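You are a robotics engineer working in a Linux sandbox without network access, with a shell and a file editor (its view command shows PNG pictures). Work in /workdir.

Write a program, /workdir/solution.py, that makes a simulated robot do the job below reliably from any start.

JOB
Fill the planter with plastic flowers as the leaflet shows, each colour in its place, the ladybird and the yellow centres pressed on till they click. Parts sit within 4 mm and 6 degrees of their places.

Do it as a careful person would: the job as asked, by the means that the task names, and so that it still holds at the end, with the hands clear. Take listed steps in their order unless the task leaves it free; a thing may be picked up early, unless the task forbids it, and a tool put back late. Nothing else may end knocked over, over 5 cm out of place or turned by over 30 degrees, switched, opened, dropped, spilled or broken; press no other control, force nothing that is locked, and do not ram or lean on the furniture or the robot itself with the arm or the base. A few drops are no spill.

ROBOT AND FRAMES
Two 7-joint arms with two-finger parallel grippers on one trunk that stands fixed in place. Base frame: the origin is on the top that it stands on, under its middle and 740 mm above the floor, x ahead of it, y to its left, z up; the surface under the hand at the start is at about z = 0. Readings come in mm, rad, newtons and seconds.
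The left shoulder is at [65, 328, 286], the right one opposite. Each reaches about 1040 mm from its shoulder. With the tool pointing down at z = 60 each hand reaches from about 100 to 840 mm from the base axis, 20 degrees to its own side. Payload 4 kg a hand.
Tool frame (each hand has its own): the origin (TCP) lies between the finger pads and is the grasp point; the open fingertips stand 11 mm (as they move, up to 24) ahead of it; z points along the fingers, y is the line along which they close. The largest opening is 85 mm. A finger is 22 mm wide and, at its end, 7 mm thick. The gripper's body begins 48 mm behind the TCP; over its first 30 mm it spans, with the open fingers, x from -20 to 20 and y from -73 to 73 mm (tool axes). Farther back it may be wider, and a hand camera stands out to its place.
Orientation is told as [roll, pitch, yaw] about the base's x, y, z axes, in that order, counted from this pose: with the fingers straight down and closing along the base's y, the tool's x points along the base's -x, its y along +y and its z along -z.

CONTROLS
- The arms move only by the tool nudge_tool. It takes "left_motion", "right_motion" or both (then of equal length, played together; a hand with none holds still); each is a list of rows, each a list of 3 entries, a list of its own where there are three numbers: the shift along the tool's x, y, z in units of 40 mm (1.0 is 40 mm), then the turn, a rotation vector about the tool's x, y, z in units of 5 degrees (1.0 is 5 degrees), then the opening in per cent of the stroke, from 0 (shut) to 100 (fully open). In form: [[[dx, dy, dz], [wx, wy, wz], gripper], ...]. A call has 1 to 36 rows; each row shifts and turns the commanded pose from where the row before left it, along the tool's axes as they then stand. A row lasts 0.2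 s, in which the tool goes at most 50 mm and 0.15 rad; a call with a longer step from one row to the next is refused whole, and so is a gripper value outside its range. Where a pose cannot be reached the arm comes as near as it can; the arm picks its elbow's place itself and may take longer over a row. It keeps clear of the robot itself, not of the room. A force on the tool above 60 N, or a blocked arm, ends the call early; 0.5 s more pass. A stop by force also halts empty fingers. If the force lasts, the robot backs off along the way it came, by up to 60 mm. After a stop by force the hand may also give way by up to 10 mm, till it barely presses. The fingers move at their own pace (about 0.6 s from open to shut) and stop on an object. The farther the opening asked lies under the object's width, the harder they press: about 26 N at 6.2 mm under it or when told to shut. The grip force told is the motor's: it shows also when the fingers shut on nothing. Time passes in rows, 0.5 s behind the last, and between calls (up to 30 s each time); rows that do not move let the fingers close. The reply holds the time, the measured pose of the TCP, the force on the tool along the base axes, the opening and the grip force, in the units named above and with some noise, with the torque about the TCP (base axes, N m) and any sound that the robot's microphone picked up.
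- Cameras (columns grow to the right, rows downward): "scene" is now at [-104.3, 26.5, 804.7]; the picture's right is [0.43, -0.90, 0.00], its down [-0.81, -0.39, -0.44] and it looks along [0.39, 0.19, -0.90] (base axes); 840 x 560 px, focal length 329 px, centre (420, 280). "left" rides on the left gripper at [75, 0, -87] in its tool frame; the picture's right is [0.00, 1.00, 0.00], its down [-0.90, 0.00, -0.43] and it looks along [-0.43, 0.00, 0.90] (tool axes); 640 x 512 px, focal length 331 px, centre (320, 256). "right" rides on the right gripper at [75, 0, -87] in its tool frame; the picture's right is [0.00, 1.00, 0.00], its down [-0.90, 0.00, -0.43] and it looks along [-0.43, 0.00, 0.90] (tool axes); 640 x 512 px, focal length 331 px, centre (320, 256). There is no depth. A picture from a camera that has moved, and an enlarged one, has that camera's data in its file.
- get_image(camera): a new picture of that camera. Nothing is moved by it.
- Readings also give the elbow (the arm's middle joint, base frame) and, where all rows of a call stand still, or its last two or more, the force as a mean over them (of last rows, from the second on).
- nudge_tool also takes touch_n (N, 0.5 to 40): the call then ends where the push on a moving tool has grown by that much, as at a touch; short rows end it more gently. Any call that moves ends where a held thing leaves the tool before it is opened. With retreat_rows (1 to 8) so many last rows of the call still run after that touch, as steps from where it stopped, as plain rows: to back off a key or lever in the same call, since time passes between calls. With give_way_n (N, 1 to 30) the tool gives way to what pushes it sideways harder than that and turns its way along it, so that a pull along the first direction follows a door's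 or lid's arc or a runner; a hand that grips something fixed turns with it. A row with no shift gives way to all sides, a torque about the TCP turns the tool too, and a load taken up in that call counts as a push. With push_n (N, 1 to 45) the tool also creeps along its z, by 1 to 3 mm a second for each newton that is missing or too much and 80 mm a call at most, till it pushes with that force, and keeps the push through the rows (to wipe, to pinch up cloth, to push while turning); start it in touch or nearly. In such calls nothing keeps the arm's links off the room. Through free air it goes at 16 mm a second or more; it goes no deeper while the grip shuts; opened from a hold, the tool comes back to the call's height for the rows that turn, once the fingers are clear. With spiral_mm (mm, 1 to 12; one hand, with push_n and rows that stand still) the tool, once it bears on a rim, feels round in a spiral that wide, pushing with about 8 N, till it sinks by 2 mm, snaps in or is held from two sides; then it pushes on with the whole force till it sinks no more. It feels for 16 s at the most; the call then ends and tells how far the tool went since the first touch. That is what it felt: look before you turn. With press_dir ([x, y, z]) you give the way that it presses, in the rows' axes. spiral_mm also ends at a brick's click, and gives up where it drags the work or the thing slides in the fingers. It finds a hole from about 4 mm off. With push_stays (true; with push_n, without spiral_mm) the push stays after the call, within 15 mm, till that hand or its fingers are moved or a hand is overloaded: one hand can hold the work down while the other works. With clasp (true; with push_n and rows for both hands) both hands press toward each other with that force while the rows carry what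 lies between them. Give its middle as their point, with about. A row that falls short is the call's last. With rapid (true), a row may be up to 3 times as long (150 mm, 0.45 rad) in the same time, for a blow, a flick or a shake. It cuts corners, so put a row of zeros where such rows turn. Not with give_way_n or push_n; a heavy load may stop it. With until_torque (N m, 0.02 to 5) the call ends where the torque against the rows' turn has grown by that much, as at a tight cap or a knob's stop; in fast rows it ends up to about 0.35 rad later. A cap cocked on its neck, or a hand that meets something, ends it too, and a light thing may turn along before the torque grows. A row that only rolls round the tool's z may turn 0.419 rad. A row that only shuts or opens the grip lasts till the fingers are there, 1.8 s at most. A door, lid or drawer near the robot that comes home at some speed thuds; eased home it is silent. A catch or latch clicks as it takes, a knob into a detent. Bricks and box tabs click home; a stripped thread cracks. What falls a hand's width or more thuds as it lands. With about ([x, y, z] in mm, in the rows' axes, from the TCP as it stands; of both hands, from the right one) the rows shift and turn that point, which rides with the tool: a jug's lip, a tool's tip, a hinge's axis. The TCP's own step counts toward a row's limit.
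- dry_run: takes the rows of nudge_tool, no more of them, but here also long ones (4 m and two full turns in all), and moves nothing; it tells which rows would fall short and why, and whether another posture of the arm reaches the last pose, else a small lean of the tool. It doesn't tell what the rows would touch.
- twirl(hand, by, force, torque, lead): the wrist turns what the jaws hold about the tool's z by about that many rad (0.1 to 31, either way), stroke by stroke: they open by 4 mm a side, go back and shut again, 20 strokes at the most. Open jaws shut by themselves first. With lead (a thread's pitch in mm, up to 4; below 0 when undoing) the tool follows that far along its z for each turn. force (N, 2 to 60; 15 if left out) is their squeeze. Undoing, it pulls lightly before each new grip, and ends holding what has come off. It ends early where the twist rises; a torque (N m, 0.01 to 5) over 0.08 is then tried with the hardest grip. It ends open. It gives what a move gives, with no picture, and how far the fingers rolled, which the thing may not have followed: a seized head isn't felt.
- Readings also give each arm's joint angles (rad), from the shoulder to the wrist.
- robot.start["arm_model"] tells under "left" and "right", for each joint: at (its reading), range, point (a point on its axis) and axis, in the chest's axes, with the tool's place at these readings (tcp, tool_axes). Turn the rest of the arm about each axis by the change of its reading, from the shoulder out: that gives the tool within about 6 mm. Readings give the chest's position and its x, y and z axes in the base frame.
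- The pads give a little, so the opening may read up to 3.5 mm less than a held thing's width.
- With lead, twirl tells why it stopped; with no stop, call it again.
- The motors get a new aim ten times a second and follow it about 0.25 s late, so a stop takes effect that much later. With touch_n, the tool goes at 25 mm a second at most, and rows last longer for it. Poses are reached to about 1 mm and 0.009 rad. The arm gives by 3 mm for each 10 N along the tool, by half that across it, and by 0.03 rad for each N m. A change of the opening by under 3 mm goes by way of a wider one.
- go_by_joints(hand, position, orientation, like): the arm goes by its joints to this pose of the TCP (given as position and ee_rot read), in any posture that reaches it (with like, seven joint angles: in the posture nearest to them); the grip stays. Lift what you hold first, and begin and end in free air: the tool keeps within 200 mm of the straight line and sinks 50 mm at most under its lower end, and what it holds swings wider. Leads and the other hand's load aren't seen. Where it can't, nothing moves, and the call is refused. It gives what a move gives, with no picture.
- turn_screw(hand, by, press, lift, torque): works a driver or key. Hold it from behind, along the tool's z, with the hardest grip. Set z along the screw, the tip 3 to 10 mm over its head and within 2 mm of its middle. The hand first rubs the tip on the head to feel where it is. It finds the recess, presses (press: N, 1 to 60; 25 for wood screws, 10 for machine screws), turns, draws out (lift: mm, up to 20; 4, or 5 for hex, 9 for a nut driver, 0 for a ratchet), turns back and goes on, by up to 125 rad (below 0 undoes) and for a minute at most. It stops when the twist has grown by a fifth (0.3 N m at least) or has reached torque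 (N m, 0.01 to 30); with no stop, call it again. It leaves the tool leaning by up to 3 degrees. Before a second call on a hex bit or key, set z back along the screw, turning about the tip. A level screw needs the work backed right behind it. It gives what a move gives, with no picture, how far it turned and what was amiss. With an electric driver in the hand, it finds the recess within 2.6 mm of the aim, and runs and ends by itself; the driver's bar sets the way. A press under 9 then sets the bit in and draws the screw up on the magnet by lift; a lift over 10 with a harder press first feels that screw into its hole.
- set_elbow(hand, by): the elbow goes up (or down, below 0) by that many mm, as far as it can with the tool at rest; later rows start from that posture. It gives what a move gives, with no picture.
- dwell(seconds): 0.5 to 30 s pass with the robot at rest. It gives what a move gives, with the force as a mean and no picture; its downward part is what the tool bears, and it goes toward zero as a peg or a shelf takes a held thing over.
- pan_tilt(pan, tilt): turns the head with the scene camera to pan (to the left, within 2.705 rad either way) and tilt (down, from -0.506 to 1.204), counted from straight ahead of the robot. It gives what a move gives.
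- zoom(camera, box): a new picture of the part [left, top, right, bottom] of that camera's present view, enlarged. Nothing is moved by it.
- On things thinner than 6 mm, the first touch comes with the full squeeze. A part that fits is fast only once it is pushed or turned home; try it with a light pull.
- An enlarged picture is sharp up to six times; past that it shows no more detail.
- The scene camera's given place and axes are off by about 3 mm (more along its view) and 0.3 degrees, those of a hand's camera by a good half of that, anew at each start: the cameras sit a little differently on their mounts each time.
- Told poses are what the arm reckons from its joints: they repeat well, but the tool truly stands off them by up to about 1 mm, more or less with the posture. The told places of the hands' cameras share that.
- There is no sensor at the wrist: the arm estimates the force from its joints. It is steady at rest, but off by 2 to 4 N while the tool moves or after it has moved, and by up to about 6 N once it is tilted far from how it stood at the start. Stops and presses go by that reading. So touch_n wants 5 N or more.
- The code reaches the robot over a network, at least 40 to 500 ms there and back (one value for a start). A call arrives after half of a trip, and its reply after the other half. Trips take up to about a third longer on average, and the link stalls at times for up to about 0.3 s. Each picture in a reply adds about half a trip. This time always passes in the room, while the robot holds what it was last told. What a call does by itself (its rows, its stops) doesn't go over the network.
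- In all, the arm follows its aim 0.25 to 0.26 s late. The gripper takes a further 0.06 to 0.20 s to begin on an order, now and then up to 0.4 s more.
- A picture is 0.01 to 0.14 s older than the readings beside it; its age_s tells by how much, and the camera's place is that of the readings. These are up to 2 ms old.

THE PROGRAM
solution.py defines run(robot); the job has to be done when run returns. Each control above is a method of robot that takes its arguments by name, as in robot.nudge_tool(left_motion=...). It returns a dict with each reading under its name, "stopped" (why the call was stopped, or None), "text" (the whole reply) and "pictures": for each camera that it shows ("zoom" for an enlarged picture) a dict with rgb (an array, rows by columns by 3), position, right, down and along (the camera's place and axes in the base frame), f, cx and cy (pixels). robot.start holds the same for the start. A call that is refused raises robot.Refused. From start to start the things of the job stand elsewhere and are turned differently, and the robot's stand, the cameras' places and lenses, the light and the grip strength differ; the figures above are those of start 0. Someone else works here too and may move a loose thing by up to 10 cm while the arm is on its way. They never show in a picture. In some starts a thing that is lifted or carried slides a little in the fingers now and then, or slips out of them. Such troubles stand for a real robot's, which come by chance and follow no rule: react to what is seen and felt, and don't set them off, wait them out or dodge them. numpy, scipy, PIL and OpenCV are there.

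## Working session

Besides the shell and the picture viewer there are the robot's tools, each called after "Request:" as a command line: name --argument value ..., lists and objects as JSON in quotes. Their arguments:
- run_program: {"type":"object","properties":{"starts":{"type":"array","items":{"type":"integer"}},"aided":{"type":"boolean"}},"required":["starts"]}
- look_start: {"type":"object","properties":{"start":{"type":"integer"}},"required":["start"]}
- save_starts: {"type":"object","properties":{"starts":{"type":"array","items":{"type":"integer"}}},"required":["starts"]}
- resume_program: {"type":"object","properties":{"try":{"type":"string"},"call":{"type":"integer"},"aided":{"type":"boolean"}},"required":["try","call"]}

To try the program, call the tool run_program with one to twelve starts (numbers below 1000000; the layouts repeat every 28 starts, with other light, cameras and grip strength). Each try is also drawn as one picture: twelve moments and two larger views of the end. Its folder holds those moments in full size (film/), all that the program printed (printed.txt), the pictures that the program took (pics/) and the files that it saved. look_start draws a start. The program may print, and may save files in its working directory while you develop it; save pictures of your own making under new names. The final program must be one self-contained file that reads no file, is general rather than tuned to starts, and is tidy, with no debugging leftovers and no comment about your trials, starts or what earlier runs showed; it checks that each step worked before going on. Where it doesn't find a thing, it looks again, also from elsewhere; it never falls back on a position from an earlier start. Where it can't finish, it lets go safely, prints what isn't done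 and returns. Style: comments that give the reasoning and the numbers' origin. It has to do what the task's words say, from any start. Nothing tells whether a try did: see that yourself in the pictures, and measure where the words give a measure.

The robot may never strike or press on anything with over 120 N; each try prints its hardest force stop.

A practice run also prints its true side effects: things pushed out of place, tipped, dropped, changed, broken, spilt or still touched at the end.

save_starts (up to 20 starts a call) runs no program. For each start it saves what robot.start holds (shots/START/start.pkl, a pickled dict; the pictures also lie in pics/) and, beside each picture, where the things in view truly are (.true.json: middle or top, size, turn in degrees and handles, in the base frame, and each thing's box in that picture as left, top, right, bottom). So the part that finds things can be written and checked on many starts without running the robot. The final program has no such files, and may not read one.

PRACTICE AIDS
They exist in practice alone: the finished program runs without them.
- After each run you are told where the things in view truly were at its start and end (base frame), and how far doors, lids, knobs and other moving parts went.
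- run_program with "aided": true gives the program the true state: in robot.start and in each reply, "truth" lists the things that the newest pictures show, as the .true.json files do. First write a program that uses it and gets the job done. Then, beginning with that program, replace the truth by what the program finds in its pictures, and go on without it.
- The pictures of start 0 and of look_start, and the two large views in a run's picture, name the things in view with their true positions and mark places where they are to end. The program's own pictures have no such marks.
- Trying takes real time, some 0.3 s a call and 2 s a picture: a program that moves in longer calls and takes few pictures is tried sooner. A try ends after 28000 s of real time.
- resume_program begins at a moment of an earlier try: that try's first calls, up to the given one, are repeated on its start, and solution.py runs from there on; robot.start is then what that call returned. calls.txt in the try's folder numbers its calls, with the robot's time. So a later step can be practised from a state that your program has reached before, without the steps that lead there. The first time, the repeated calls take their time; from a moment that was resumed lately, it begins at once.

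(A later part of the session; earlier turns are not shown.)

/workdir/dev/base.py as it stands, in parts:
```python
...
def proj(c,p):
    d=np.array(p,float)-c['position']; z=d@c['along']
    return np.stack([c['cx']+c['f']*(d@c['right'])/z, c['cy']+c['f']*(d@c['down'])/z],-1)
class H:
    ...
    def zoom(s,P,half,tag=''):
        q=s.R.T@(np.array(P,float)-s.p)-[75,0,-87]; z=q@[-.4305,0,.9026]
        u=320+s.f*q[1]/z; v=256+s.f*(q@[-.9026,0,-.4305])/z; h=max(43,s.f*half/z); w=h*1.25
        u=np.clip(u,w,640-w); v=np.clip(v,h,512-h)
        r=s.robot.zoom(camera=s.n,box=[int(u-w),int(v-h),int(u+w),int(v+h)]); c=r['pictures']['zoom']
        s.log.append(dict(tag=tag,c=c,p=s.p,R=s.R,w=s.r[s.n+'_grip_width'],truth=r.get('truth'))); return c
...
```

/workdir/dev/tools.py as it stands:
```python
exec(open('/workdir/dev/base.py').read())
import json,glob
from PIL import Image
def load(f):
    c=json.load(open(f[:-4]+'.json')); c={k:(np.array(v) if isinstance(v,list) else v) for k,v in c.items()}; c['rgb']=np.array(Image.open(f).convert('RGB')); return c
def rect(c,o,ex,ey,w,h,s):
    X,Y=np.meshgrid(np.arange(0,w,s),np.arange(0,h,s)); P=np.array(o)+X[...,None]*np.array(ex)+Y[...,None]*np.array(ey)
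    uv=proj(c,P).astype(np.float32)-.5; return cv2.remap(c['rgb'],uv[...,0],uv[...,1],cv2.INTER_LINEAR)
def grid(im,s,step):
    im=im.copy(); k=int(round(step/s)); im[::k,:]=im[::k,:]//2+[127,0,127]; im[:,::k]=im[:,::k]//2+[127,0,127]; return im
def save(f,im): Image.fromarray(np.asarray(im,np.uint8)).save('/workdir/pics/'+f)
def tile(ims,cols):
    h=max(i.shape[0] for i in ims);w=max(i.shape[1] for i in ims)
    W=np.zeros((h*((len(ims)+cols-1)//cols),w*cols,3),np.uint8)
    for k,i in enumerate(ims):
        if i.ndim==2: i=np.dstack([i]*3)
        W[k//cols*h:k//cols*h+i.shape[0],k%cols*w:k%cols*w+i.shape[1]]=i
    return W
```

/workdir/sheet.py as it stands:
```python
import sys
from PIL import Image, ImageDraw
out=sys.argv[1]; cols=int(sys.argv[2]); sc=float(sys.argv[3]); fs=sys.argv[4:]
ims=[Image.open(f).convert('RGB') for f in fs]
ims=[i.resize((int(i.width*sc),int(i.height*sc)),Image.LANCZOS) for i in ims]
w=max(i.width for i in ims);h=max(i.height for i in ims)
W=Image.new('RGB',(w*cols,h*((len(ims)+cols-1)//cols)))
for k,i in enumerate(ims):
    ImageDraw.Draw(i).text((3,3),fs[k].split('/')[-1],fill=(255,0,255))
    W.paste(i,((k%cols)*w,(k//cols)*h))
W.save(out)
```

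Request:
run_program --starts '[0,1,2,3,4,5,6,7,8,9,10,11]' --aided true

```text
start 0: the program ran to its end; ended at 24 s after 12 calls; force stops 0; side effects: none; picture: runs/008_start0/film.png
truly, at the start (base frame, mm): marbled planter middle [239.0, 92.0, 24.0], turned -23.0 degrees; tall stem middle [463.0, -140.0, 78.0], turned -92.0 degrees; flower head middle [627.0, 429.0, 6.0], turned -151.0 degrees; leaf collar middle [364.0, 353.0, 7.0], turned -108.0 degrees; short stem middle [460.0, -232.0, 58.0], turned -92.0 degrees; flower head middle [529.0, 434.0, 6.0], turned -12.0 degrees; tall stem middle [462.0, -186.0, 78.0], turned -92.0 degrees; leaf collar middle [296.0, 226.0, 7.0], turned -14.0 degrees; short stem middle [465.0, -94.0, 58.0], turned -92.0 degrees; flower head middle [233.0, 316.0, 6.0], turned -125.0 degrees; tall stem middle [459.0, -278.0, 78.0], turned -92.0 degrees; flower head middle [535.0, 583.0, 6.0], turned -75.0 degrees; leaf collar middle [313.0, 553.0, 7.0], turned 134.0 degrees; flower centre middle [213.0, -179.0, 7.0], turned -85.0 degrees; flower centre middle [242.0, -112.0, 7.0], turned 143.0 degrees; flower centre middle [94.0, -72.0, 7.0], turned 117.0 degrees
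truly, at the end (base frame, mm): marbled planter middle [239.0, 92.0, 24.0], turned -23.0 degrees; tall stem middle [463.0, -140.0, 78.0], turned -92.0 degrees; flower head middle [627.0, 429.0, 6.0], turned -151.0 degrees; leaf collar middle [364.0, 353.0, 7.0], turned -108.0 degrees; short stem middle [460.0, -232.0, 58.0], turned -92.0 degrees; flower head middle [529.0, 434.0, 6.0], turned -12.0 degrees; tall stem middle [462.0, -186.0, 78.0], turned -92.0 degrees; leaf collar middle [296.0, 226.0, 7.0], turned -14.0 degrees; short stem middle [465.0, -94.0, 58.0], turned -92.0 degrees; flower head middle [233.0, 316.0, 6.0], turned -125.0 degrees; tall stem middle [459.0, -278.0, 78.0], turned -92.0 degrees; flower head middle [535.0, 583.0, 6.0], turned -75.0 degrees; leaf collar middle [313.0, 553.0, 7.0], turned 134.0 degrees; flower centre middle [213.0, -179.0, 7.0], turned -85.0 degrees; flower centre middle [242.0, -112.0, 7.0], turned 143.0 degrees; flower centre middle [94.0, -72.0, 7.0], turned 117.0 degrees
go err [-0.3, 0.3, 0.5] l t 1.2 [389.6, 379.3, 420.5] [-0.002, -0.002, 0.002] F [-0.6, 1.7, -0.3] w 85.1 0.0 q [1.93, -0.65, 1.14, 1.48, 0.63, 1.9, 2.49] None []
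go err [0.1, -0.2, 0.4] r t 2.5 [334.2, -67.0, 420.4] [0.004, -0.005, 0.0] F [1.3, 1.1, 2.3] w 85.1 0.0 q [0.68, 0.16, -0.1, 1.32, 0.02, 1.66, 2.36] None []
jgo err [0.5, -0.1, -0.4] dq 0.06 l t 13.6 [-204.3, 693.7, 419.6] [0.0, 0.0, -0.939] F [-0.1, 0.0, -0.6] w 85.1 0.0 q [-2.17, 0.34, 0.06, 1.09, -0.02, 1.72, 0.02] None []
jgo err [0.1, -0.4, -0.3] dq 0.07 r t 21.8 [-204.7, -694.2, 419.7] [0.002, -0.003, 0.942] F [1.7, 1.4, -0.6] w 85.1 0.0 q [-2.16, 0.34, 0.07, 1.08, -0.02, 1.72, 0.02] None []

start 1: the program ran to its end; ended at 24 s after 12 calls; force stops 0; side effects: none; picture: runs/008_start1/film.png
truly, at the start (base frame, mm): marbled planter middle [379.0, 153.0, 24.0], turned -69.0 degrees; tall stem middle [484.0, -98.0, 78.0], turned -87.0 degrees; flower head middle [338.0, 368.0, 6.0], turned -45.0 degrees; leaf collar middle [211.0, 171.0, 7.0], turned -92.0 degrees; short stem middle [489.0, -190.0, 58.0], turned -87.0 degrees; flower head middle [298.0, 497.0, 6.0], turned -113.0 degrees; tall stem middle [487.0, -144.0, 78.0], turned -87.0 degrees; flower head middle [254.0, 579.0, 6.0], turned -68.0 degrees; leaf collar middle [483.0, 383.0, 7.0], turned -143.0 degrees; short stem middle [482.0, -52.0, 58.0], turned -87.0 degrees; tall stem middle [491.0, -236.0, 78.0], turned -87.0 degrees; flower head middle [510.0, 480.0, 6.0], turned 158.0 degrees; leaf collar middle [188.0, 388.0, 7.0], turned -27.0 degrees; flower centre middle [153.0, 78.0, 7.0], turned -144.0 degrees; flower centre middle [548.0, -172.0, 7.0], turned 108.0 degrees; flower centre middle [256.0, -51.0, 7.0], turned -36.0 degrees
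truly, at the end (base frame, mm): marbled planter middle [379.0, 153.0, 24.0], turned -69.0 degrees; tall stem middle [484.0, -98.0, 78.0], turned -87.0 degrees; flower head middle [338.0, 368.0, 6.0], turned -45.0 degrees; leaf collar middle [211.0, 171.0, 7.0], turned -92.0 degrees; short stem middle [489.0, -190.0, 58.0], turned -87.0 degrees; flower head middle [298.0, 497.0, 6.0], turned -113.0 degrees; tall stem middle [487.0, -144.0, 78.0], turned -87.0 degrees; flower head middle [254.0, 579.0, 6.0], turned -68.0 degrees; leaf collar middle [483.0, 383.0, 7.0], turned -143.0 degrees; short stem middle [482.0, -52.0, 58.0], turned -87.0 degrees; tall stem middle [491.0, -236.0, 78.0], turned -87.0 degrees; flower head middle [510.0, 480.0, 6.0], turned 158.0 degrees; leaf collar middle [188.0, 388.0, 7.0], turned -27.0 degrees; flower centre middle [153.0, 78.0, 7.0], turned -144.0 degrees; flower centre middle [548.0, -172.0, 7.0], turned 108.0 degrees; flower centre middle [256.0, -51.0, 7.0], turned -36.0 degrees
go err [0.6, -0.7, 0.1] l t 1.7 [393.5, 512.5, 420.1] [0.002, -0.004, 0.0] F [2.2, 0.6, 0.5] w 85.2 0.1 q [-0.03, 0.16, 0.6, 1.34, -0.09, 1.66, -2.53] None []
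go err [0.1, -0.0, 0.0] r t 3.2 [335.3, -68.0, 420.0] [0.002, -0.002, 0.0] F [-0.6, -0.6, -0.1] w 85.2 0.0 q [0.73, 0.16, -0.04, 1.32, 0.0, 1.66, 2.38] None []
jgo err [-0.3, 0.2, -0.2] dq 0.05 l t 11.4 [-205.1, 694.0, 419.8] [-0.002, -0.003, -0.937] F [1.9, 0.2, -0.7] w 85.2 0.1 q [-2.17, 0.34, 0.05, 1.08, -0.02, 1.72, 0.01] None []
jgo err [0.0, 0.0, -0.4] dq 0.08 r t 19.8 [-204.8, -693.8, 419.6] [0.0, -0.003, 0.942] F [-1.2, -0.8, -1.0] w 85.2 0.0 q [-2.15, 0.34, 0.08, 1.09, -0.03, 1.72, 0.03] None []

start 2: the program ran to its end; ended at 24 s after 12 calls; force stops 0; side effects: none; picture: runs/008_start2/film.png
truly, at the start (base frame, mm): marbled planter middle [250.0, 10.0, 24.0], turned -90.0 degrees; tall stem middle [390.0, -290.0, 78.0], turned -83.0 degrees; flower head middle [418.0, 195.0, 6.0], turned -175.0 degrees; leaf collar middle [373.0, -93.0, 7.0], turned 104.0 degrees; short stem middle [402.0, -381.0, 58.0], turned -83.0 degrees; flower head middle [141.0, 21.0, 6.0], turned 166.0 degrees; tall stem middle [396.0, -336.0, 78.0], turned -83.0 degrees; flower head middle [334.0, 202.0, 6.0], turned -103.0 degrees; leaf collar middle [393.0, 122.0, 7.0], turned 22.0 degrees; short stem middle [384.0, -245.0, 58.0], turned -83.0 degrees; flower head middle [175.0, 265.0, 6.0], turned -153.0 degrees; tall stem middle [408.0, -427.0, 78.0], turned -83.0 degrees; flower head middle [404.0, 393.0, 6.0], turned 117.0 degrees; leaf collar middle [227.0, 357.0, 7.0], turned 172.0 degrees; flower centre middle [216.0, -181.0, 7.0], turned 34.0 degrees; flower centre middle [250.0, -255.0, 7.0], turned -118.0 degrees
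truly, at the end (base frame, mm): marbled planter middle [250.0, 10.0, 24.0], turned -90.0 degrees; tall stem middle [390.0, -290.0, 78.0], turned -83.0 degrees; flower head middle [418.0, 195.0, 6.0], turned -175.0 degrees; leaf collar middle [373.0, -93.0, 7.0], turned 104.0 degrees; short stem middle [402.0, -381.0, 58.0], turned -83.0 degrees; flower head middle [141.0, 21.0, 6.0], turned 166.0 degrees; tall stem middle [396.0, -336.0, 78.0], turned -83.0 degrees; flower head middle [334.0, 202.0, 6.0], turned -103.0 degrees; leaf collar middle [393.0, 122.0, 7.0], turned 22.0 degrees; short stem middle [384.0, -245.0, 58.0], turned -83.0 degrees; flower head middle [175.0, 265.0, 6.0], turned -153.0 degrees; tall stem middle [408.0, -427.0, 78.0], turned -83.0 degrees; flower head middle [404.0, 393.0, 6.0], turned 117.0 degrees; leaf collar middle [227.0, 357.0, 7.0], turned 172.0 degrees; flower centre middle [216.0, -181.0, 7.0], turned 34.0 degrees; flower centre middle [250.0, -255.0, 7.0], turned -118.0 degrees
go err [-0.4, 0.0, 0.4] l t 1.7 [428.3, 237.9, 420.4] [0.0, -0.002, 0.0] F [-0.1, 0.5, -0.5] w 85.3 0.2 q [-0.61, 0.41, -1.36, 1.3, 0.41, 1.74, 2.48] None []
go err [-0.4, -0.9, 0.4] r t 3.1 [409.6, -182.9, 420.4] [0.002, -0.005, 0.002] F [0.3, 0.5, 0.7] w 85.3 0.1 q [-0.22, 0.23, -0.82, 1.31, 0.17, 1.67, 2.57] None []
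jgo err [0.0, -0.1, 0.1] dq 0.06 l t 11.2 [-204.8, 693.7, 420.1] [0.004, -0.003, -0.939] F [0.1, 0.6, 0.6] w 85.3 0.1 q [-2.17, 0.34, 0.06, 1.08, -0.02, 1.72, 0.02] None []
jgo err [-0.2, 0.2, -0.1] dq 0.09 r t 19.5 [-205.0, -693.6, 419.9] [-0.002, 0.0, 0.939] F [-0.6, 0.0, -0.3] w 85.3 0.0 q [-2.15, 0.34, 0.09, 1.09, -0.03, 1.72, 0.03] None []

start 3: the program ran to its end; ended at 21 s after 12 calls; force stops 0; side effects: none; picture: runs/008_start3/film.png
truly, at the start (base frame, mm): marbled planter middle [162.0, 118.0, 24.0], turned -97.0 degrees; tall stem middle [500.0, -209.0, 78.0], turned -90.0 degrees; flower head middle [356.0, 323.0, 6.0], turned -115.0 degrees; leaf collar middle [261.0, 445.0, 7.0], turned 162.0 degrees; short stem middle [500.0, -301.0, 58.0], turned -90.0 degrees; flower head middle [610.0, 315.0, 6.0], turned 26.0 degrees; tall stem middle [500.0, -255.0, 78.0], turned -90.0 degrees; flower head middle [484.0, 403.0, 6.0], turned -30.0 degrees; leaf collar middle [280.0, 38.0, 7.0], turned -169.0 degrees; short stem middle [500.0, -163.0, 58.0], turned -90.0 degrees; flower head middle [271.0, 259.0, 6.0], turned 175.0 degrees; tall stem middle [500.0, -347.0, 78.0], turned -90.0 degrees; flower head middle [326.0, 153.0, 6.0], turned -116.0 degrees; leaf collar middle [593.0, 409.0, 7.0], turned -42.0 degrees; flower centre middle [476.0, -72.0, 7.0], turned -20.0 degrees; flower centre middle [340.0, -198.0, 7.0], turned -63.0 degrees
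truly, at the end (base frame, mm): marbled planter middle [162.0, 118.0, 24.0], turned -97.0 degrees; tall stem middle [500.0, -209.0, 78.0], turned -90.0 degrees; flower head middle [356.0, 323.0, 6.0], turned -115.0 degrees; leaf collar middle [261.0, 445.0, 7.0], turned 162.0 degrees; short stem middle [500.0, -301.0, 58.0], turned -90.0 degrees; flower head middle [610.0, 315.0, 6.0], turned 26.0 degrees; tall stem middle [500.0, -255.0, 78.0], turned -90.0 degrees; flower head middle [484.0, 403.0, 6.0], turned -30.0 degrees; leaf collar middle [280.0, 38.0, 7.0], turned -169.0 degrees; short stem middle [500.0, -163.0, 58.0], turned -90.0 degrees; flower head middle [271.0, 259.0, 6.0], turned 175.0 degrees; tall stem middle [500.0, -347.0, 78.0], turned -90.0 degrees; flower head middle [326.0, 153.0, 6.0], turned -116.0 degrees; leaf collar middle [593.0, 409.0, 7.0], turned -42.0 degrees; flower centre middle [476.0, -72.0, 7.0], turned -20.0 degrees; flower centre middle [340.0, -198.0, 7.0], turned -63.0 degrees
go err [-0.1, 0.0, 0.6] l t 1.6 [427.9, 235.3, 420.6] [-0.002, -0.005, 0.001] F [-0.2, -0.3, -0.7] w 85.3 0.1 q [-0.54, 0.32, -1.14, 1.3, 0.29, 1.7, 2.6] None []
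go err [-0.7, -0.5, 1.0] r t 2.8 [390.7, -144.6, 421.0] [0.004, -0.003, 0.002] F [1.5, 0.0, -1.6] w 85.3 0.0 q [0.1, 0.19, -0.52, 1.31, 0.09, 1.66, 2.54] None []
jgo err [-0.5, -0.4, -0.7] dq 0.10 l t 11.0 [-205.3, 693.4, 419.3] [0.005, 0.0, -0.943] F [0.6, 0.4, 0.0] w 85.3 0.1 q [-2.15, 0.34, 0.1, 1.09, -0.04, 1.72, 0.04] None []
jgo err [-0.2, -0.1, 0.1] dq 0.09 r t 19.0 [-205.0, -693.9, 420.1] [0.002, 0.0, 0.942] F [0.8, 0.0, -0.8] w 85.3 0.2 q [-2.15, 0.34, 0.09, 1.09, -0.03, 1.72, 0.03] None []

start 4: the program ran to its end; ended at 22 s after 12 calls; force stops 0; side effects: none; picture: runs/008_start4/film.png
truly, at the start (base frame, mm): marbled planter middle [213.0, -39.0, 24.0], turned -143.0 degrees; tall stem middle [485.0, -336.0, 78.0], turned -90.0 degrees; flower head middle [380.0, 395.0, 6.0], turned 87.0 degrees; leaf collar middle [274.0, 314.0, 7.0], turned -95.0 degrees; short stem middle [485.0, -428.0, 58.0], turned -90.0 degrees; flower head middle [447.0, -67.0, 6.0], turned 74.0 degrees; tall stem middle [485.0, -382.0, 78.0], turned -90.0 degrees; flower head middle [496.0, 361.0, 6.0], turned -95.0 degrees; leaf collar middle [134.0, 248.0, 7.0], turned 55.0 degrees; short stem middle [485.0, -290.0, 58.0], turned -90.0 degrees; flower head middle [219.0, 209.0, 6.0], turned 114.0 degrees; tall stem middle [485.0, -474.0, 78.0], turned -90.0 degrees; flower head middle [436.0, 195.0, 6.0], turned 53.0 degrees; leaf collar middle [501.0, 278.0, 7.0], turned 64.0 degrees; flower centre middle [148.0, -255.0, 7.0], turned 176.0 degrees; flower centre middle [44.0, -248.0, 7.0], turned -70.0 degrees
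truly, at the end (base frame, mm): marbled planter middle [213.0, -39.0, 24.0], turned -143.0 degrees; tall stem middle [485.0, -336.0, 78.0], turned -90.0 degrees; flower head middle [380.0, 395.0, 6.0], turned 87.0 degrees; leaf collar middle [274.0, 314.0, 7.0], turned -95.0 degrees; short stem middle [485.0, -428.0, 58.0], turned -90.0 degrees; flower head middle [447.0, -67.0, 6.0], turned 74.0 degrees; tall stem middle [485.0, -382.0, 78.0], turned -90.0 degrees; flower head middle [496.0, 361.0, 6.0], turned -95.0 degrees; leaf collar middle [134.0, 248.0, 7.0], turned 55.0 degrees; short stem middle [485.0, -290.0, 58.0], turned -90.0 degrees; flower head middle [219.0, 209.0, 6.0], turned 114.0 degrees; tall stem middle [485.0, -474.0, 78.0], turned -90.0 degrees; flower head middle [436.0, 195.0, 6.0], turned 53.0 degrees; leaf collar middle [501.0, 278.0, 7.0], turned 64.0 degrees; flower centre middle [148.0, -255.0, 7.0], turned 176.0 degrees; flower centre middle [44.0, -248.0, 7.0], turned -70.0 degrees
go err [-0.5, -0.4, 0.1] l t 1.3 [399.1, 159.2, 420.1] [-0.002, -0.006, 0.004] F [2.9, -0.8, -1.5] w 85.2 0.0 q [0.04, 0.19, -0.55, 1.31, 0.1, 1.66, 2.57] None []
go err [-0.0, 0.3, 1.0] r t 2.5 [435.5, -271.5, 421.0] [0.002, -0.005, 0.0] F [0.3, 1.5, -0.3] w 85.2 0.1 q [-0.72, 0.45, -1.44, 1.3, 0.45, 1.76, 2.53] None []
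jgo err [0.1, 0.4, -0.4] dq 0.08 l t 10.8 [-204.7, 694.2, 419.6] [0.0, -0.005, -0.943] F [3.3, -0.1, -0.8] w 85.2 0.1 q [-2.15, 0.34, 0.08, 1.08, -0.03, 1.73, 0.03] None []
jgo err [0.0, 0.1, -0.4] dq 0.06 r t 18.9 [-204.8, -693.7, 419.6] [-0.002, 0.002, 0.946] F [1.1, 1.1, 0.3] w 85.2 0.1 q [-2.17, 0.33, 0.06, 1.09, -0.02, 1.72, 0.02] None []

start 5: the program ran to its end; ended at 24 s after 12 calls; force stops 0; side effects: none; picture: runs/008_start5/film.png
truly, at the start (base frame, mm): marbled planter middle [310.0, -21.0, 24.0], turned -90.0 degrees; tall stem middle [442.0, -237.0, 78.0], turned -106.0 degrees; flower head middle [293.0, 188.0, 6.0], turned -107.0 degrees; leaf collar middle [477.0, 116.0, 7.0], turned -77.0 degrees; short stem middle [418.0, -326.0, 58.0], turned -106.0 degrees; flower head middle [113.0, 147.0, 6.0], turned -18.0 degrees; tall stem middle [430.0, -281.0, 78.0], turned -106.0 degrees; flower head middle [224.0, 72.0, 6.0], turned -110.0 degrees; leaf collar middle [219.0, 352.0, 7.0], turned 81.0 degrees; short stem middle [455.0, -193.0, 58.0], turned -106.0 degrees; flower head middle [441.0, 311.0, 6.0], turned -101.0 degrees; tall stem middle [405.0, -370.0, 78.0], turned -106.0 degrees; flower head middle [441.0, -78.0, 6.0], turned 128.0 degrees; leaf collar middle [402.0, 136.0, 7.0], turned -4.0 degrees; flower centre middle [430.0, 52.0, 7.0], turned 79.0 degrees; flower centre middle [183.0, -73.0, 7.0], turned 180.0 degrees
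truly, at the end (base frame, mm): marbled planter middle [310.0, -21.0, 24.0], turned -90.0 degrees; tall stem middle [442.0, -237.0, 78.0], turned -106.0 degrees; flower head middle [293.0, 188.0, 6.0], turned -107.0 degrees; leaf collar middle [477.0, 116.0, 7.0], turned -77.0 degrees; short stem middle [418.0, -326.0, 58.0], turned -106.0 degrees; flower head middle [113.0, 147.0, 6.0], turned -18.0 degrees; tall stem middle [430.0, -281.0, 78.0], turned -106.0 degrees; flower head middle [224.0, 72.0, 6.0], turned -110.0 degrees; leaf collar middle [219.0, 352.0, 7.0], turned 81.0 degrees; short stem middle [455.0, -193.0, 58.0], turned -106.0 degrees; flower head middle [441.0, 311.0, 6.0], turned -101.0 degrees; tall stem middle [405.0, -370.0, 78.0], turned -106.0 degrees; flower head middle [441.0, -78.0, 6.0], turned 128.0 degrees; leaf collar middle [402.0, 136.0, 7.0], turned -4.0 degrees; flower centre middle [430.0, 52.0, 7.0], turned 79.0 degrees; flower centre middle [183.0, -73.0, 7.0], turned 180.0 degrees
go err [0.0, 0.3, -0.2] l t 1.1 [357.8, 116.8, 419.8] [-0.001, 0.0, 0.001] F [-1.6, -1.0, 2.0] w 85.2 0.0 q [0.25, 0.15, -0.44, 1.35, 0.06, 1.66, 2.45] None []
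go err [-1.0, -0.2, -0.2] r t 3.1 [405.0, -173.1, 419.8] [0.0, -0.001, 0.0] F [0.9, -0.3, -0.5] w 85.2 0.1 q [-0.18, 0.23, -0.8, 1.31, 0.17, 1.67, 2.55] None []
jgo err [-0.5, 0.2, -0.1] dq 0.07 l t 11.4 [-205.3, 694.0, 419.9] [-0.002, -0.001, -0.937] F [0.8, -2.8, 1.2] w 85.2 0.0 q [-2.16, 0.34, 0.07, 1.08, -0.02, 1.72, 0.02] None []
jgo err [0.0, 0.0, 0.0] dq 0.08 r t 19.7 [-204.8, -693.8, 420.0] [-0.002, -0.001, 0.944] F [2.4, -0.8, -0.6] w 85.2 0.0 q [-2.16, 0.34, 0.08, 1.09, -0.03, 1.72, 0.03] None []

start 6: the program ran to its end; ended at 24 s after 12 calls; force stops 0; side effects: none; picture: runs/008_start6/film.png
truly, at the start (base frame, mm): marbled planter middle [274.0, 17.0, 24.0], turned -8.0 degrees; tall stem middle [537.0, -241.0, 78.0], turned -94.0 degrees; flower head middle [433.0, 472.0, 6.0], turned 57.0 degrees; leaf collar middle [380.0, 246.0, 7.0], turned 51.0 degrees; short stem middle [532.0, -333.0, 58.0], turned -94.0 degrees; flower head middle [174.0, 422.0, 6.0], turned -139.0 degrees; tall stem middle [534.0, -287.0, 78.0], turned -94.0 degrees; flower head middle [263.0, 359.0, 6.0], turned -84.0 degrees; leaf collar middle [300.0, 178.0, 7.0], turned -112.0 degrees; short stem middle [540.0, -195.0, 58.0], turned -94.0 degrees; flower head middle [218.0, 141.0, 6.0], turned -116.0 degrees; tall stem middle [529.0, -379.0, 78.0], turned -94.0 degrees; flower head middle [483.0, 378.0, 6.0], turned 136.0 degrees; leaf collar middle [588.0, 430.0, 7.0], turned 38.0 degrees; flower centre middle [466.0, -98.0, 7.0], turned 50.0 degrees; flower centre middle [378.0, -211.0, 7.0], turned -54.0 degrees
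truly, at the end (base frame, mm): marbled planter middle [274.0, 17.0, 24.0], turned -8.0 degrees; tall stem middle [537.0, -241.0, 78.0], turned -94.0 degrees; flower head middle [433.0, 472.0, 6.0], turned 57.0 degrees; leaf collar middle [380.0, 246.0, 7.0], turned 51.0 degrees; short stem middle [532.0, -333.0, 58.0], turned -94.0 degrees; flower head middle [174.0, 422.0, 6.0], turned -139.0 degrees; tall stem middle [534.0, -287.0, 78.0], turned -94.0 degrees; flower head middle [263.0, 359.0, 6.0], turned -84.0 degrees; leaf collar middle [300.0, 178.0, 7.0], turned -112.0 degrees; short stem middle [540.0, -195.0, 58.0], turned -94.0 degrees; flower head middle [218.0, 141.0, 6.0], turned -116.0 degrees; tall stem middle [529.0, -379.0, 78.0], turned -94.0 degrees; flower head middle [483.0, 378.0, 6.0], turned 136.0 degrees; leaf collar middle [588.0, 430.0, 7.0], turned 38.0 degrees; flower centre middle [466.0, -98.0, 7.0], turned 50.0 degrees; flower centre middle [378.0, -211.0, 7.0], turned -54.0 degrees
go err [0.3, -0.4, 0.6] l t 1.3 [414.7, 199.1, 420.6] [-0.002, -0.004, 0.002] F [0.4, -0.2, -1.0] w 85.1 0.1 q [-0.52, 0.44, -1.42, 1.3, 0.44, 1.75, 2.34] None []
go err [-0.7, -0.5, 0.6] r t 3.0 [405.1, -173.0, 420.6] [0.002, -0.005, 0.0] F [0.9, -0.1, 0.4] w 85.1 0.1 q [-0.22, 0.24, -0.86, 1.31, 0.18, 1.67, 2.53] None []
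jgo err [-0.7, 0.1, -0.3] dq 0.06 l t 10.7 [-205.5, 693.9, 419.7] [0.001, 0.0, -0.939] F [-0.3, -2.0, -1.3] w 85.1 0.0 q [-2.17, 0.34, 0.06, 1.09, -0.02, 1.72, 0.02] None []
jgo err [-0.7, 0.5, -0.7] dq 0.06 r t 18.9 [-205.5, -693.3, 419.3] [-0.005, -0.002, 0.943] F [0.9, -0.4, -0.2] w 85.1 0.1 q [-2.17, 0.34, 0.06, 1.09, -0.02, 1.72, 0.02] None []

start 7: the program ran to its end; ended at 25 s after 12 calls; force stops 0; side effects: none; picture: runs/008_start7/film.png
truly, at the start (base frame, mm): marbled planter middle [246.0, 31.0, 24.0], turned 171.0 degrees; tall stem middle [440.0, -215.0, 78.0], turned -94.0 degrees; flower head middle [221.0, 178.0, 6.0], turned 167.0 degrees; leaf collar middle [333.0, 145.0, 7.0], turned 84.0 degrees; short stem middle [435.0, -306.0, 58.0], turned -94.0 degrees; flower head middle [311.0, -163.0, 6.0], turned 78.0 degrees; tall stem middle [438.0, -261.0, 78.0], turned -94.0 degrees; flower head middle [222.0, 288.0, 6.0], turned -23.0 degrees; leaf collar middle [565.0, 173.0, 7.0], turned 13.0 degrees; short stem middle [443.0, -169.0, 58.0], turned -94.0 degrees; flower head middle [427.0, 349.0, 6.0], turned -1.0 degrees; tall stem middle [432.0, -352.0, 78.0], turned -94.0 degrees; flower head middle [197.0, 384.0, 6.0], turned 46.0 degrees; leaf collar middle [453.0, 199.0, 7.0], turned -169.0 degrees; flower centre middle [273.0, -82.0, 7.0], turned 122.0 degrees; flower centre middle [542.0, -399.0, 7.0], turned 100.0 degrees
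truly, at the end (base frame, mm): marbled planter middle [246.0, 31.0, 24.0], turned 171.0 degrees; tall stem middle [440.0, -215.0, 78.0], turned -94.0 degrees; flower head middle [221.0, 178.0, 6.0], turned 167.0 degrees; leaf collar middle [333.0, 145.0, 7.0], turned 84.0 degrees; short stem middle [435.0, -306.0, 58.0], turned -94.0 degrees; flower head middle [311.0, -163.0, 6.0], turned 78.0 degrees; tall stem middle [438.0, -261.0, 78.0], turned -94.0 degrees; flower head middle [222.0, 288.0, 6.0], turned -23.0 degrees; leaf collar middle [565.0, 173.0, 7.0], turned 13.0 degrees; short stem middle [443.0, -169.0, 58.0], turned -94.0 degrees; flower head middle [427.0, 349.0, 6.0], turned -1.0 degrees; tall stem middle [432.0, -352.0, 78.0], turned -94.0 degrees; flower head middle [197.0, 384.0, 6.0], turned 46.0 degrees; leaf collar middle [453.0, 199.0, 7.0], turned -169.0 degrees; flower centre middle [273.0, -82.0, 7.0], turned 122.0 degrees; flower centre middle [542.0, -399.0, 7.0], turned 100.0 degrees
go err [-0.4, 0.1, 0.5] l t 1.5 [437.2, 287.5, 420.5] [-0.001, -0.005, 0.0] F [-1.4, -0.2, -1.0] w 85.2 0.0 q [-0.7, 0.33, -1.19, 1.3, 0.31, 1.7, 2.71] None []
go err [-0.2, -0.6, 0.4] r t 3.0 [404.4, -170.4, 420.4] [0.002, -0.005, -0.002] F [-0.8, 0.4, 0.3] w 85.2 0.0 q [-0.17, 0.23, -0.79, 1.31, 0.16, 1.67, 2.54] None []
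jgo err [0.1, -0.2, 0.4] dq 0.09 l t 11.7 [-204.7, 693.6, 420.4] [-0.002, -0.003, -0.939] F [0.9, -1.2, 0.7] w 85.2 0.1 q [-2.15, 0.34, 0.09, 1.08, -0.03, 1.73, 0.02] None []
jgo err [-0.5, 0.5, 0.1] dq 0.08 r t 20.0 [-205.3, -693.3, 420.1] [0.0, -0.002, 0.946] F [-0.2, 0.8, -0.1] w 85.2 0.0 q [-2.15, 0.34, 0.08, 1.09, -0.03, 1.72, 0.03] None []

start 8: the program ran to its end; ended at 21 s after 12 calls; force stops 0; side effects: none; picture: runs/008_start8/film.png
truly, at the start (base frame, mm): marbled planter middle [311.0, 63.0, 24.0], turned -93.0 degrees; tall stem middle [432.0, -203.0, 78.0], turned -102.0 degrees; flower head middle [478.0, 243.0, 6.0], turned 1.0 degrees; leaf collar middle [391.0, -9.0, 7.0], turned -93.0 degrees; short stem middle [413.0, -292.0, 58.0], turned -102.0 degrees; flower head middle [194.0, 337.0, 6.0], turned -35.0 degrees; tall stem middle [423.0, -247.0, 78.0], turned -102.0 degrees; flower head middle [285.0, 324.0, 6.0], turned -39.0 degrees; leaf collar middle [490.0, 158.0, 7.0], turned 49.0 degrees; short stem middle [442.0, -158.0, 58.0], turned -102.0 degrees; flower head middle [643.0, 356.0, 6.0], turned -108.0 degrees; tall stem middle [403.0, -337.0, 78.0], turned -102.0 degrees; flower head middle [144.0, 200.0, 6.0], turned 108.0 degrees; leaf collar middle [307.0, 247.0, 7.0], turned -1.0 degrees; flower centre middle [547.0, -226.0, 7.0], turned -42.0 degrees; flower centre middle [398.0, 101.0, 7.0], turned 15.0 degrees
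truly, at the end (base frame, mm): marbled planter middle [311.0, 63.0, 24.0], turned -93.0 degrees; tall stem middle [432.0, -203.0, 78.0], turned -102.0 degrees; flower head middle [478.0, 243.0, 6.0], turned 1.0 degrees; leaf collar middle [391.0, -9.0, 7.0], turned -93.0 degrees; short stem middle [413.0, -292.0, 58.0], turned -102.0 degrees; flower head middle [194.0, 337.0, 6.0], turned -35.0 degrees; tall stem middle [423.0, -247.0, 78.0], turned -102.0 degrees; flower head middle [285.0, 324.0, 6.0], turned -39.0 degrees; leaf collar middle [490.0, 158.0, 7.0], turned 49.0 degrees; short stem middle [442.0, -158.0, 58.0], turned -102.0 degrees; flower head middle [643.0, 356.0, 6.0], turned -108.0 degrees; tall stem middle [403.0, -337.0, 78.0], turned -102.0 degrees; flower head middle [144.0, 200.0, 6.0], turned 108.0 degrees; leaf collar middle [307.0, 247.0, 7.0], turned -1.0 degrees; flower centre middle [547.0, -226.0, 7.0], turned -42.0 degrees; flower centre middle [398.0, 101.0, 7.0], turned 15.0 degrees
go err [-0.1, 0.2, 0.7] l t 1.0 [406.1, 173.4, 420.7] [-0.002, -0.004, 0.0] F [-0.7, -2.2, -1.7] w 85.1 0.1 q [0.06, 0.18, -0.46, 1.31, 0.08, 1.66, 2.64] None []
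go err [-0.4, -0.5, -0.1] r t 2.6 [436.0, -278.2, 419.9] [0.0, -0.004, -0.002] F [-1.4, 0.2, -1.3] w 85.1 0.0 q [-0.69, 0.35, -1.23, 1.3, 0.34, 1.71, 2.66] None []
jgo err [0.2, -0.0, -0.5] dq 0.07 l t 10.9 [-204.6, 693.8, 419.5] [0.002, -0.004, -0.942] F [0.9, -0.9, -1.9] w 85.1 0.0 q [-2.16, 0.34, 0.08, 1.09, -0.03, 1.72, 0.02] None []
jgo err [-0.4, -0.3, 0.1] dq 0.06 r t 19.2 [-205.2, -694.1, 420.1] [-0.002, 0.0, 0.939] F [0.4, -1.6, -0.8] w 85.1 0.1 q [-2.17, 0.34, 0.06, 1.09, -0.02, 1.72, 0.02] None []

start 9: the program ran to its end; ended at 27 s after 12 calls; force stops 0; side effects: none; picture: runs/008_start9/film.png
truly, at the start (base frame, mm): marbled planter middle [221.0, -91.0, 24.0], turned 176.0 degrees; tall stem middle [500.0, -309.0, 78.0], turned -90.0 degrees; flower head middle [256.0, 258.0, 6.0], turned -154.0 degrees; leaf collar middle [365.0, 124.0, 7.0], turned 86.0 degrees; short stem middle [500.0, -401.0, 58.0], turned -90.0 degrees; flower head middle [244.0, 148.0, 6.0], turned 79.0 degrees; tall stem middle [500.0, -355.0, 78.0], turned -90.0 degrees; flower head middle [541.0, 333.0, 6.0], turned 80.0 degrees; leaf collar middle [205.0, 63.0, 7.0], turned -176.0 degrees; short stem middle [500.0, -263.0, 58.0], turned -90.0 degrees; flower head middle [308.0, 34.0, 6.0], turned 164.0 degrees; tall stem middle [500.0, -447.0, 78.0], turned -90.0 degrees; flower head middle [513.0, -97.0, 6.0], turned -166.0 degrees; leaf collar middle [462.0, 193.0, 7.0], turned -84.0 degrees; flower centre middle [343.0, -370.0, 7.0], turned 126.0 degrees; flower centre middle [141.0, -236.0, 7.0], turned 37.0 degrees
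truly, at the end (base frame, mm): marbled planter middle [221.0, -91.0, 24.0], turned 176.0 degrees; tall stem middle [500.0, -309.0, 78.0], turned -90.0 degrees; flower head middle [256.0, 258.0, 6.0], turned -154.0 degrees; leaf collar middle [365.0, 124.0, 7.0], turned 86.0 degrees; short stem middle [500.0, -401.0, 58.0], turned -90.0 degrees; flower head middle [244.0, 148.0, 6.0], turned 79.0 degrees; tall stem middle [500.0, -355.0, 78.0], turned -90.0 degrees; flower head middle [541.0, 333.0, 6.0], turned 80.0 degrees; leaf collar middle [205.0, 63.0, 7.0], turned -176.0 degrees; short stem middle [500.0, -263.0, 58.0], turned -90.0 degrees; flower head middle [308.0, 34.0, 6.0], turned 164.0 degrees; tall stem middle [500.0, -447.0, 78.0], turned -90.0 degrees; flower head middle [513.0, -97.0, 6.0], turned -166.0 degrees; leaf collar middle [462.0, 193.0, 7.0], turned -84.0 degrees; flower centre middle [343.0, -370.0, 7.0], turned 126.0 degrees; flower centre middle [141.0, -236.0, 7.0], turned 37.0 degrees
go err [-0.4, -0.6, 0.2] l t 1.9 [338.1, 70.8, 420.2] [-0.002, -0.002, 0.0] F [-0.1, 0.7, 0.2] w 85.2 0.1 q [0.96, 0.15, 0.26, 1.33, -0.04, 1.66, 2.44] None []
go err [-0.7, -0.2, 0.9] r t 3.2 [385.9, -524.4, 420.9] [-0.002, -0.004, 0.002] F [-0.7, 1.1, -0.5] w 85.2 0.0 q [-0.02, 0.17, 0.65, 1.34, -0.1, 1.66, -2.48] None []
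jgo err [-0.2, -0.1, -0.2] dq 0.07 l t 13.2 [-205.0, 693.7, 419.8] [-0.004, 0.0, -0.942] F [0.3, 0.0, 0.8] w 85.2 0.2 q [-2.16, 0.34, 0.06, 1.09, -0.02, 1.72, 0.02] None []
jgo err [-0.2, 0.0, -0.3] dq 0.06 r t 21.5 [-205.0, -693.8, 419.7] [0.002, 0.0, 0.941] F [-0.7, 0.5, 1.0] w 85.2 0.1 q [-2.17, 0.34, 0.06, 1.09, -0.02, 1.72, 0.02] None []

start 10: the program ran to its end; ended at 23 s after 12 calls; force stops 0; side effects: none; picture: runs/008_start10/film.png
truly, at the start (base frame, mm): marbled planter middle [176.0, 193.0, 24.0], turned -4.0 degrees; tall stem middle [456.0, -45.0, 78.0], turned -91.0 degrees; flower head middle [380.0, 468.0, 6.0], turned 147.0 degrees; leaf collar middle [448.0, 525.0, 7.0], turned 80.0 degrees; short stem middle [455.0, -137.0, 58.0], turned -91.0 degrees; flower head middle [395.0, 118.0, 6.0], turned 42.0 degrees; tall stem middle [455.0, -91.0, 78.0], turned -91.0 degrees; flower head middle [469.0, 449.0, 6.0], turned 166.0 degrees; leaf collar middle [626.0, 418.0, 7.0], turned 44.0 degrees; short stem middle [457.0, 1.0, 58.0], turned -91.0 degrees; tall stem middle [454.0, -183.0, 78.0], turned -91.0 degrees; flower head middle [491.0, 288.0, 6.0], turned -109.0 degrees; leaf collar middle [288.0, 297.0, 7.0], turned -158.0 degrees; flower centre middle [300.0, 56.0, 7.0], turned 101.0 degrees; flower centre middle [177.0, -166.0, 7.0], turned -15.0 degrees; flower centre middle [352.0, 53.0, 7.0], turned 158.0 degrees
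truly, at the end (base frame, mm): marbled planter middle [176.0, 193.0, 24.0], turned -4.0 degrees; tall stem middle [456.0, -45.0, 78.0], turned -91.0 degrees; flower head middle [380.0, 468.0, 6.0], turned 147.0 degrees; leaf collar middle [448.0, 525.0, 7.0], turned 80.0 degrees; short stem middle [455.0, -137.0, 58.0], turned -91.0 degrees; flower head middle [395.0, 118.0, 6.0], turned 42.0 degrees; tall stem middle [455.0, -91.0, 78.0], turned -91.0 degrees; flower head middle [469.0, 449.0, 6.0], turned 166.0 degrees; leaf collar middle [626.0, 418.0, 7.0], turned 44.0 degrees; short stem middle [457.0, 1.0, 58.0], turned -91.0 degrees; tall stem middle [454.0, -183.0, 78.0], turned -91.0 degrees; flower head middle [491.0, 288.0, 6.0], turned -109.0 degrees; leaf collar middle [288.0, 297.0, 7.0], turned -158.0 degrees; flower centre middle [300.0, 56.0, 7.0], turned 101.0 degrees; flower centre middle [177.0, -166.0, 7.0], turned -15.0 degrees; flower centre middle [352.0, 53.0, 7.0], turned 158.0 degrees
go err [-0.3, -0.6, 0.3] l t 1.9 [375.1, 541.4, 420.3] [0.002, -0.003, 0.0] F [-1.1, 1.2, -1.3] w 85.1 0.1 q [-0.17, 0.16, 0.53, 1.34, -0.08, 1.66, -2.46] None []
go err [-0.6, -0.2, 0.1] r t 3.1 [331.2, -64.6, 420.1] [0.0, -0.003, 0.004] F [-1.1, 0.5, -1.3] w 85.1 0.1 q [0.75, 0.16, -0.03, 1.32, 0.01, 1.66, 2.37] None []
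jgo err [0.2, -0.0, 0.2] dq 0.09 l t 11.1 [-204.6, 693.8, 420.2] [-0.003, -0.003, -0.944] F [-0.4, 1.1, -1.1] w 85.1 0.1 q [-2.14, 0.34, 0.09, 1.09, -0.03, 1.72, 0.03] None []
jgo err [-0.5, 0.3, 0.1] dq 0.08 r t 19.5 [-205.3, -693.5, 420.1] [-0.002, -0.004, 0.944] F [1.9, -1.0, -0.3] w 85.1 0.0 q [-2.15, 0.34, 0.08, 1.08, -0.03, 1.73, 0.03] None []

start 11: the program ran to its end; ended at 23 s after 12 calls; force stops 0; side effects: none; picture: runs/008_start11/film.png
truly, at the start (base frame, mm): marbled planter middle [156.0, 133.0, 24.0], turned 173.0 degrees; tall stem middle [459.0, -200.0, 78.0], turned -55.0 degrees; flower head middle [364.0, 260.0, 6.0], turned -53.0 degrees; leaf collar middle [297.0, 521.0, 7.0], turned -142.0 degrees; short stem middle [511.0, -275.0, 58.0], turned -55.0 degrees; flower head middle [383.0, 507.0, 6.0], turned -36.0 degrees; tall stem middle [485.0, -237.0, 78.0], turned -55.0 degrees; flower head middle [405.0, 357.0, 6.0], turned -90.0 degrees; leaf collar middle [493.0, 455.0, 7.0], turned -8.0 degrees; short stem middle [432.0, -162.0, 58.0], turned -55.0 degrees; flower head middle [227.0, 386.0, 6.0], turned -113.0 degrees; tall stem middle [538.0, -313.0, 78.0], turned -55.0 degrees; flower head middle [388.0, 425.0, 6.0], turned -180.0 degrees; leaf collar middle [417.0, 177.0, 7.0], turned -45.0 degrees; flower centre middle [187.0, -50.0, 7.0], turned 47.0 degrees; flower centre middle [270.0, -222.0, 7.0], turned -127.0 degrees
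truly, at the end (base frame, mm): marbled planter middle [156.0, 133.0, 24.0], turned 173.0 degrees; tall stem middle [459.0, -200.0, 78.0], turned -55.0 degrees; flower head middle [364.0, 260.0, 6.0], turned -53.0 degrees; leaf collar middle [297.0, 521.0, 7.0], turned -142.0 degrees; short stem middle [511.0, -275.0, 58.0], turned -55.0 degrees; flower head middle [383.0, 507.0, 6.0], turned -36.0 degrees; tall stem middle [485.0, -237.0, 78.0], turned -55.0 degrees; flower head middle [405.0, 357.0, 6.0], turned -90.0 degrees; leaf collar middle [493.0, 455.0, 7.0], turned -8.0 degrees; short stem middle [432.0, -162.0, 58.0], turned -55.0 degrees; flower head middle [227.0, 386.0, 6.0], turned -113.0 degrees; tall stem middle [538.0, -313.0, 78.0], turned -55.0 degrees; flower head middle [388.0, 425.0, 6.0], turned -180.0 degrees; leaf collar middle [417.0, 177.0, 7.0], turned -45.0 degrees; flower centre middle [187.0, -50.0, 7.0], turned 47.0 degrees; flower centre middle [270.0, -222.0, 7.0], turned -127.0 degrees
go err [-0.5, -0.6, 0.1] l t 1.4 [423.2, 439.6, 420.1] [0.001, -0.002, -0.002] F [0.5, -1.7, -1.3] w 85.1 0.1 q [0.14, 0.16, 0.54, 1.34, -0.08, 1.66, -2.75] None []
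go err [-0.8, -0.4, 0.8] r t 3.2 [328.4, -62.2, 420.8] [0.002, -0.002, 0.002] F [-0.6, 1.0, 0.3] w 85.1 0.1 q [0.72, 0.16, -0.08, 1.32, 0.01, 1.66, 2.35] None []
jgo err [-0.1, 0.7, 0.0] dq 0.07 l t 12.0 [-204.9, 694.5, 420.0] [0.0, -0.002, -0.942] F [2.2, -1.1, -1.2] w 85.1 0.1 q [-2.16, 0.34, 0.07, 1.08, -0.02, 1.72, 0.02] None []
jgo err [-0.3, 0.1, -0.2] dq 0.09 r t 20.5 [-205.1, -693.7, 419.8] [-0.002, 0.0, 0.942] F [-0.7, -0.2, 0.7] w 85.1 0.0 q [-2.15, 0.34, 0.09, 1.09, -0.03, 1.72, 0.03] None []
```

```bash
cd /workdir
python3 - <<'E'
exec(open('/workdir/dev/tools.py').read())
ims=[]
for s in range(12):
    fs=sorted(glob.glob(f'/workdir/runs/008_start{s}/pics/*zoom.png'))
    X,Y=np.meshgrid(np.arange(900,-150,-3.),np.arange(950,-800,-3.),indexing='ij'); P=np.dstack([X,Y,0*X])
    M=np.zeros(X.shape+(3,),np.uint8)
    for f in fs:
        c=load(f); uv=proj(c,P).astype(np.float32); ok=(uv[...,0]>0)&(uv[...,0]<839)&(uv[...,1]>0)&(uv[...,1]<559)
        M[ok]=cv2.remap(c['rgb'],uv[...,0],uv[...,1],cv2.INTER_LINEAR)[ok]
    ims.append(M)
save('a1.png',tile(ims,3))
E
```

```text
(no output)
```

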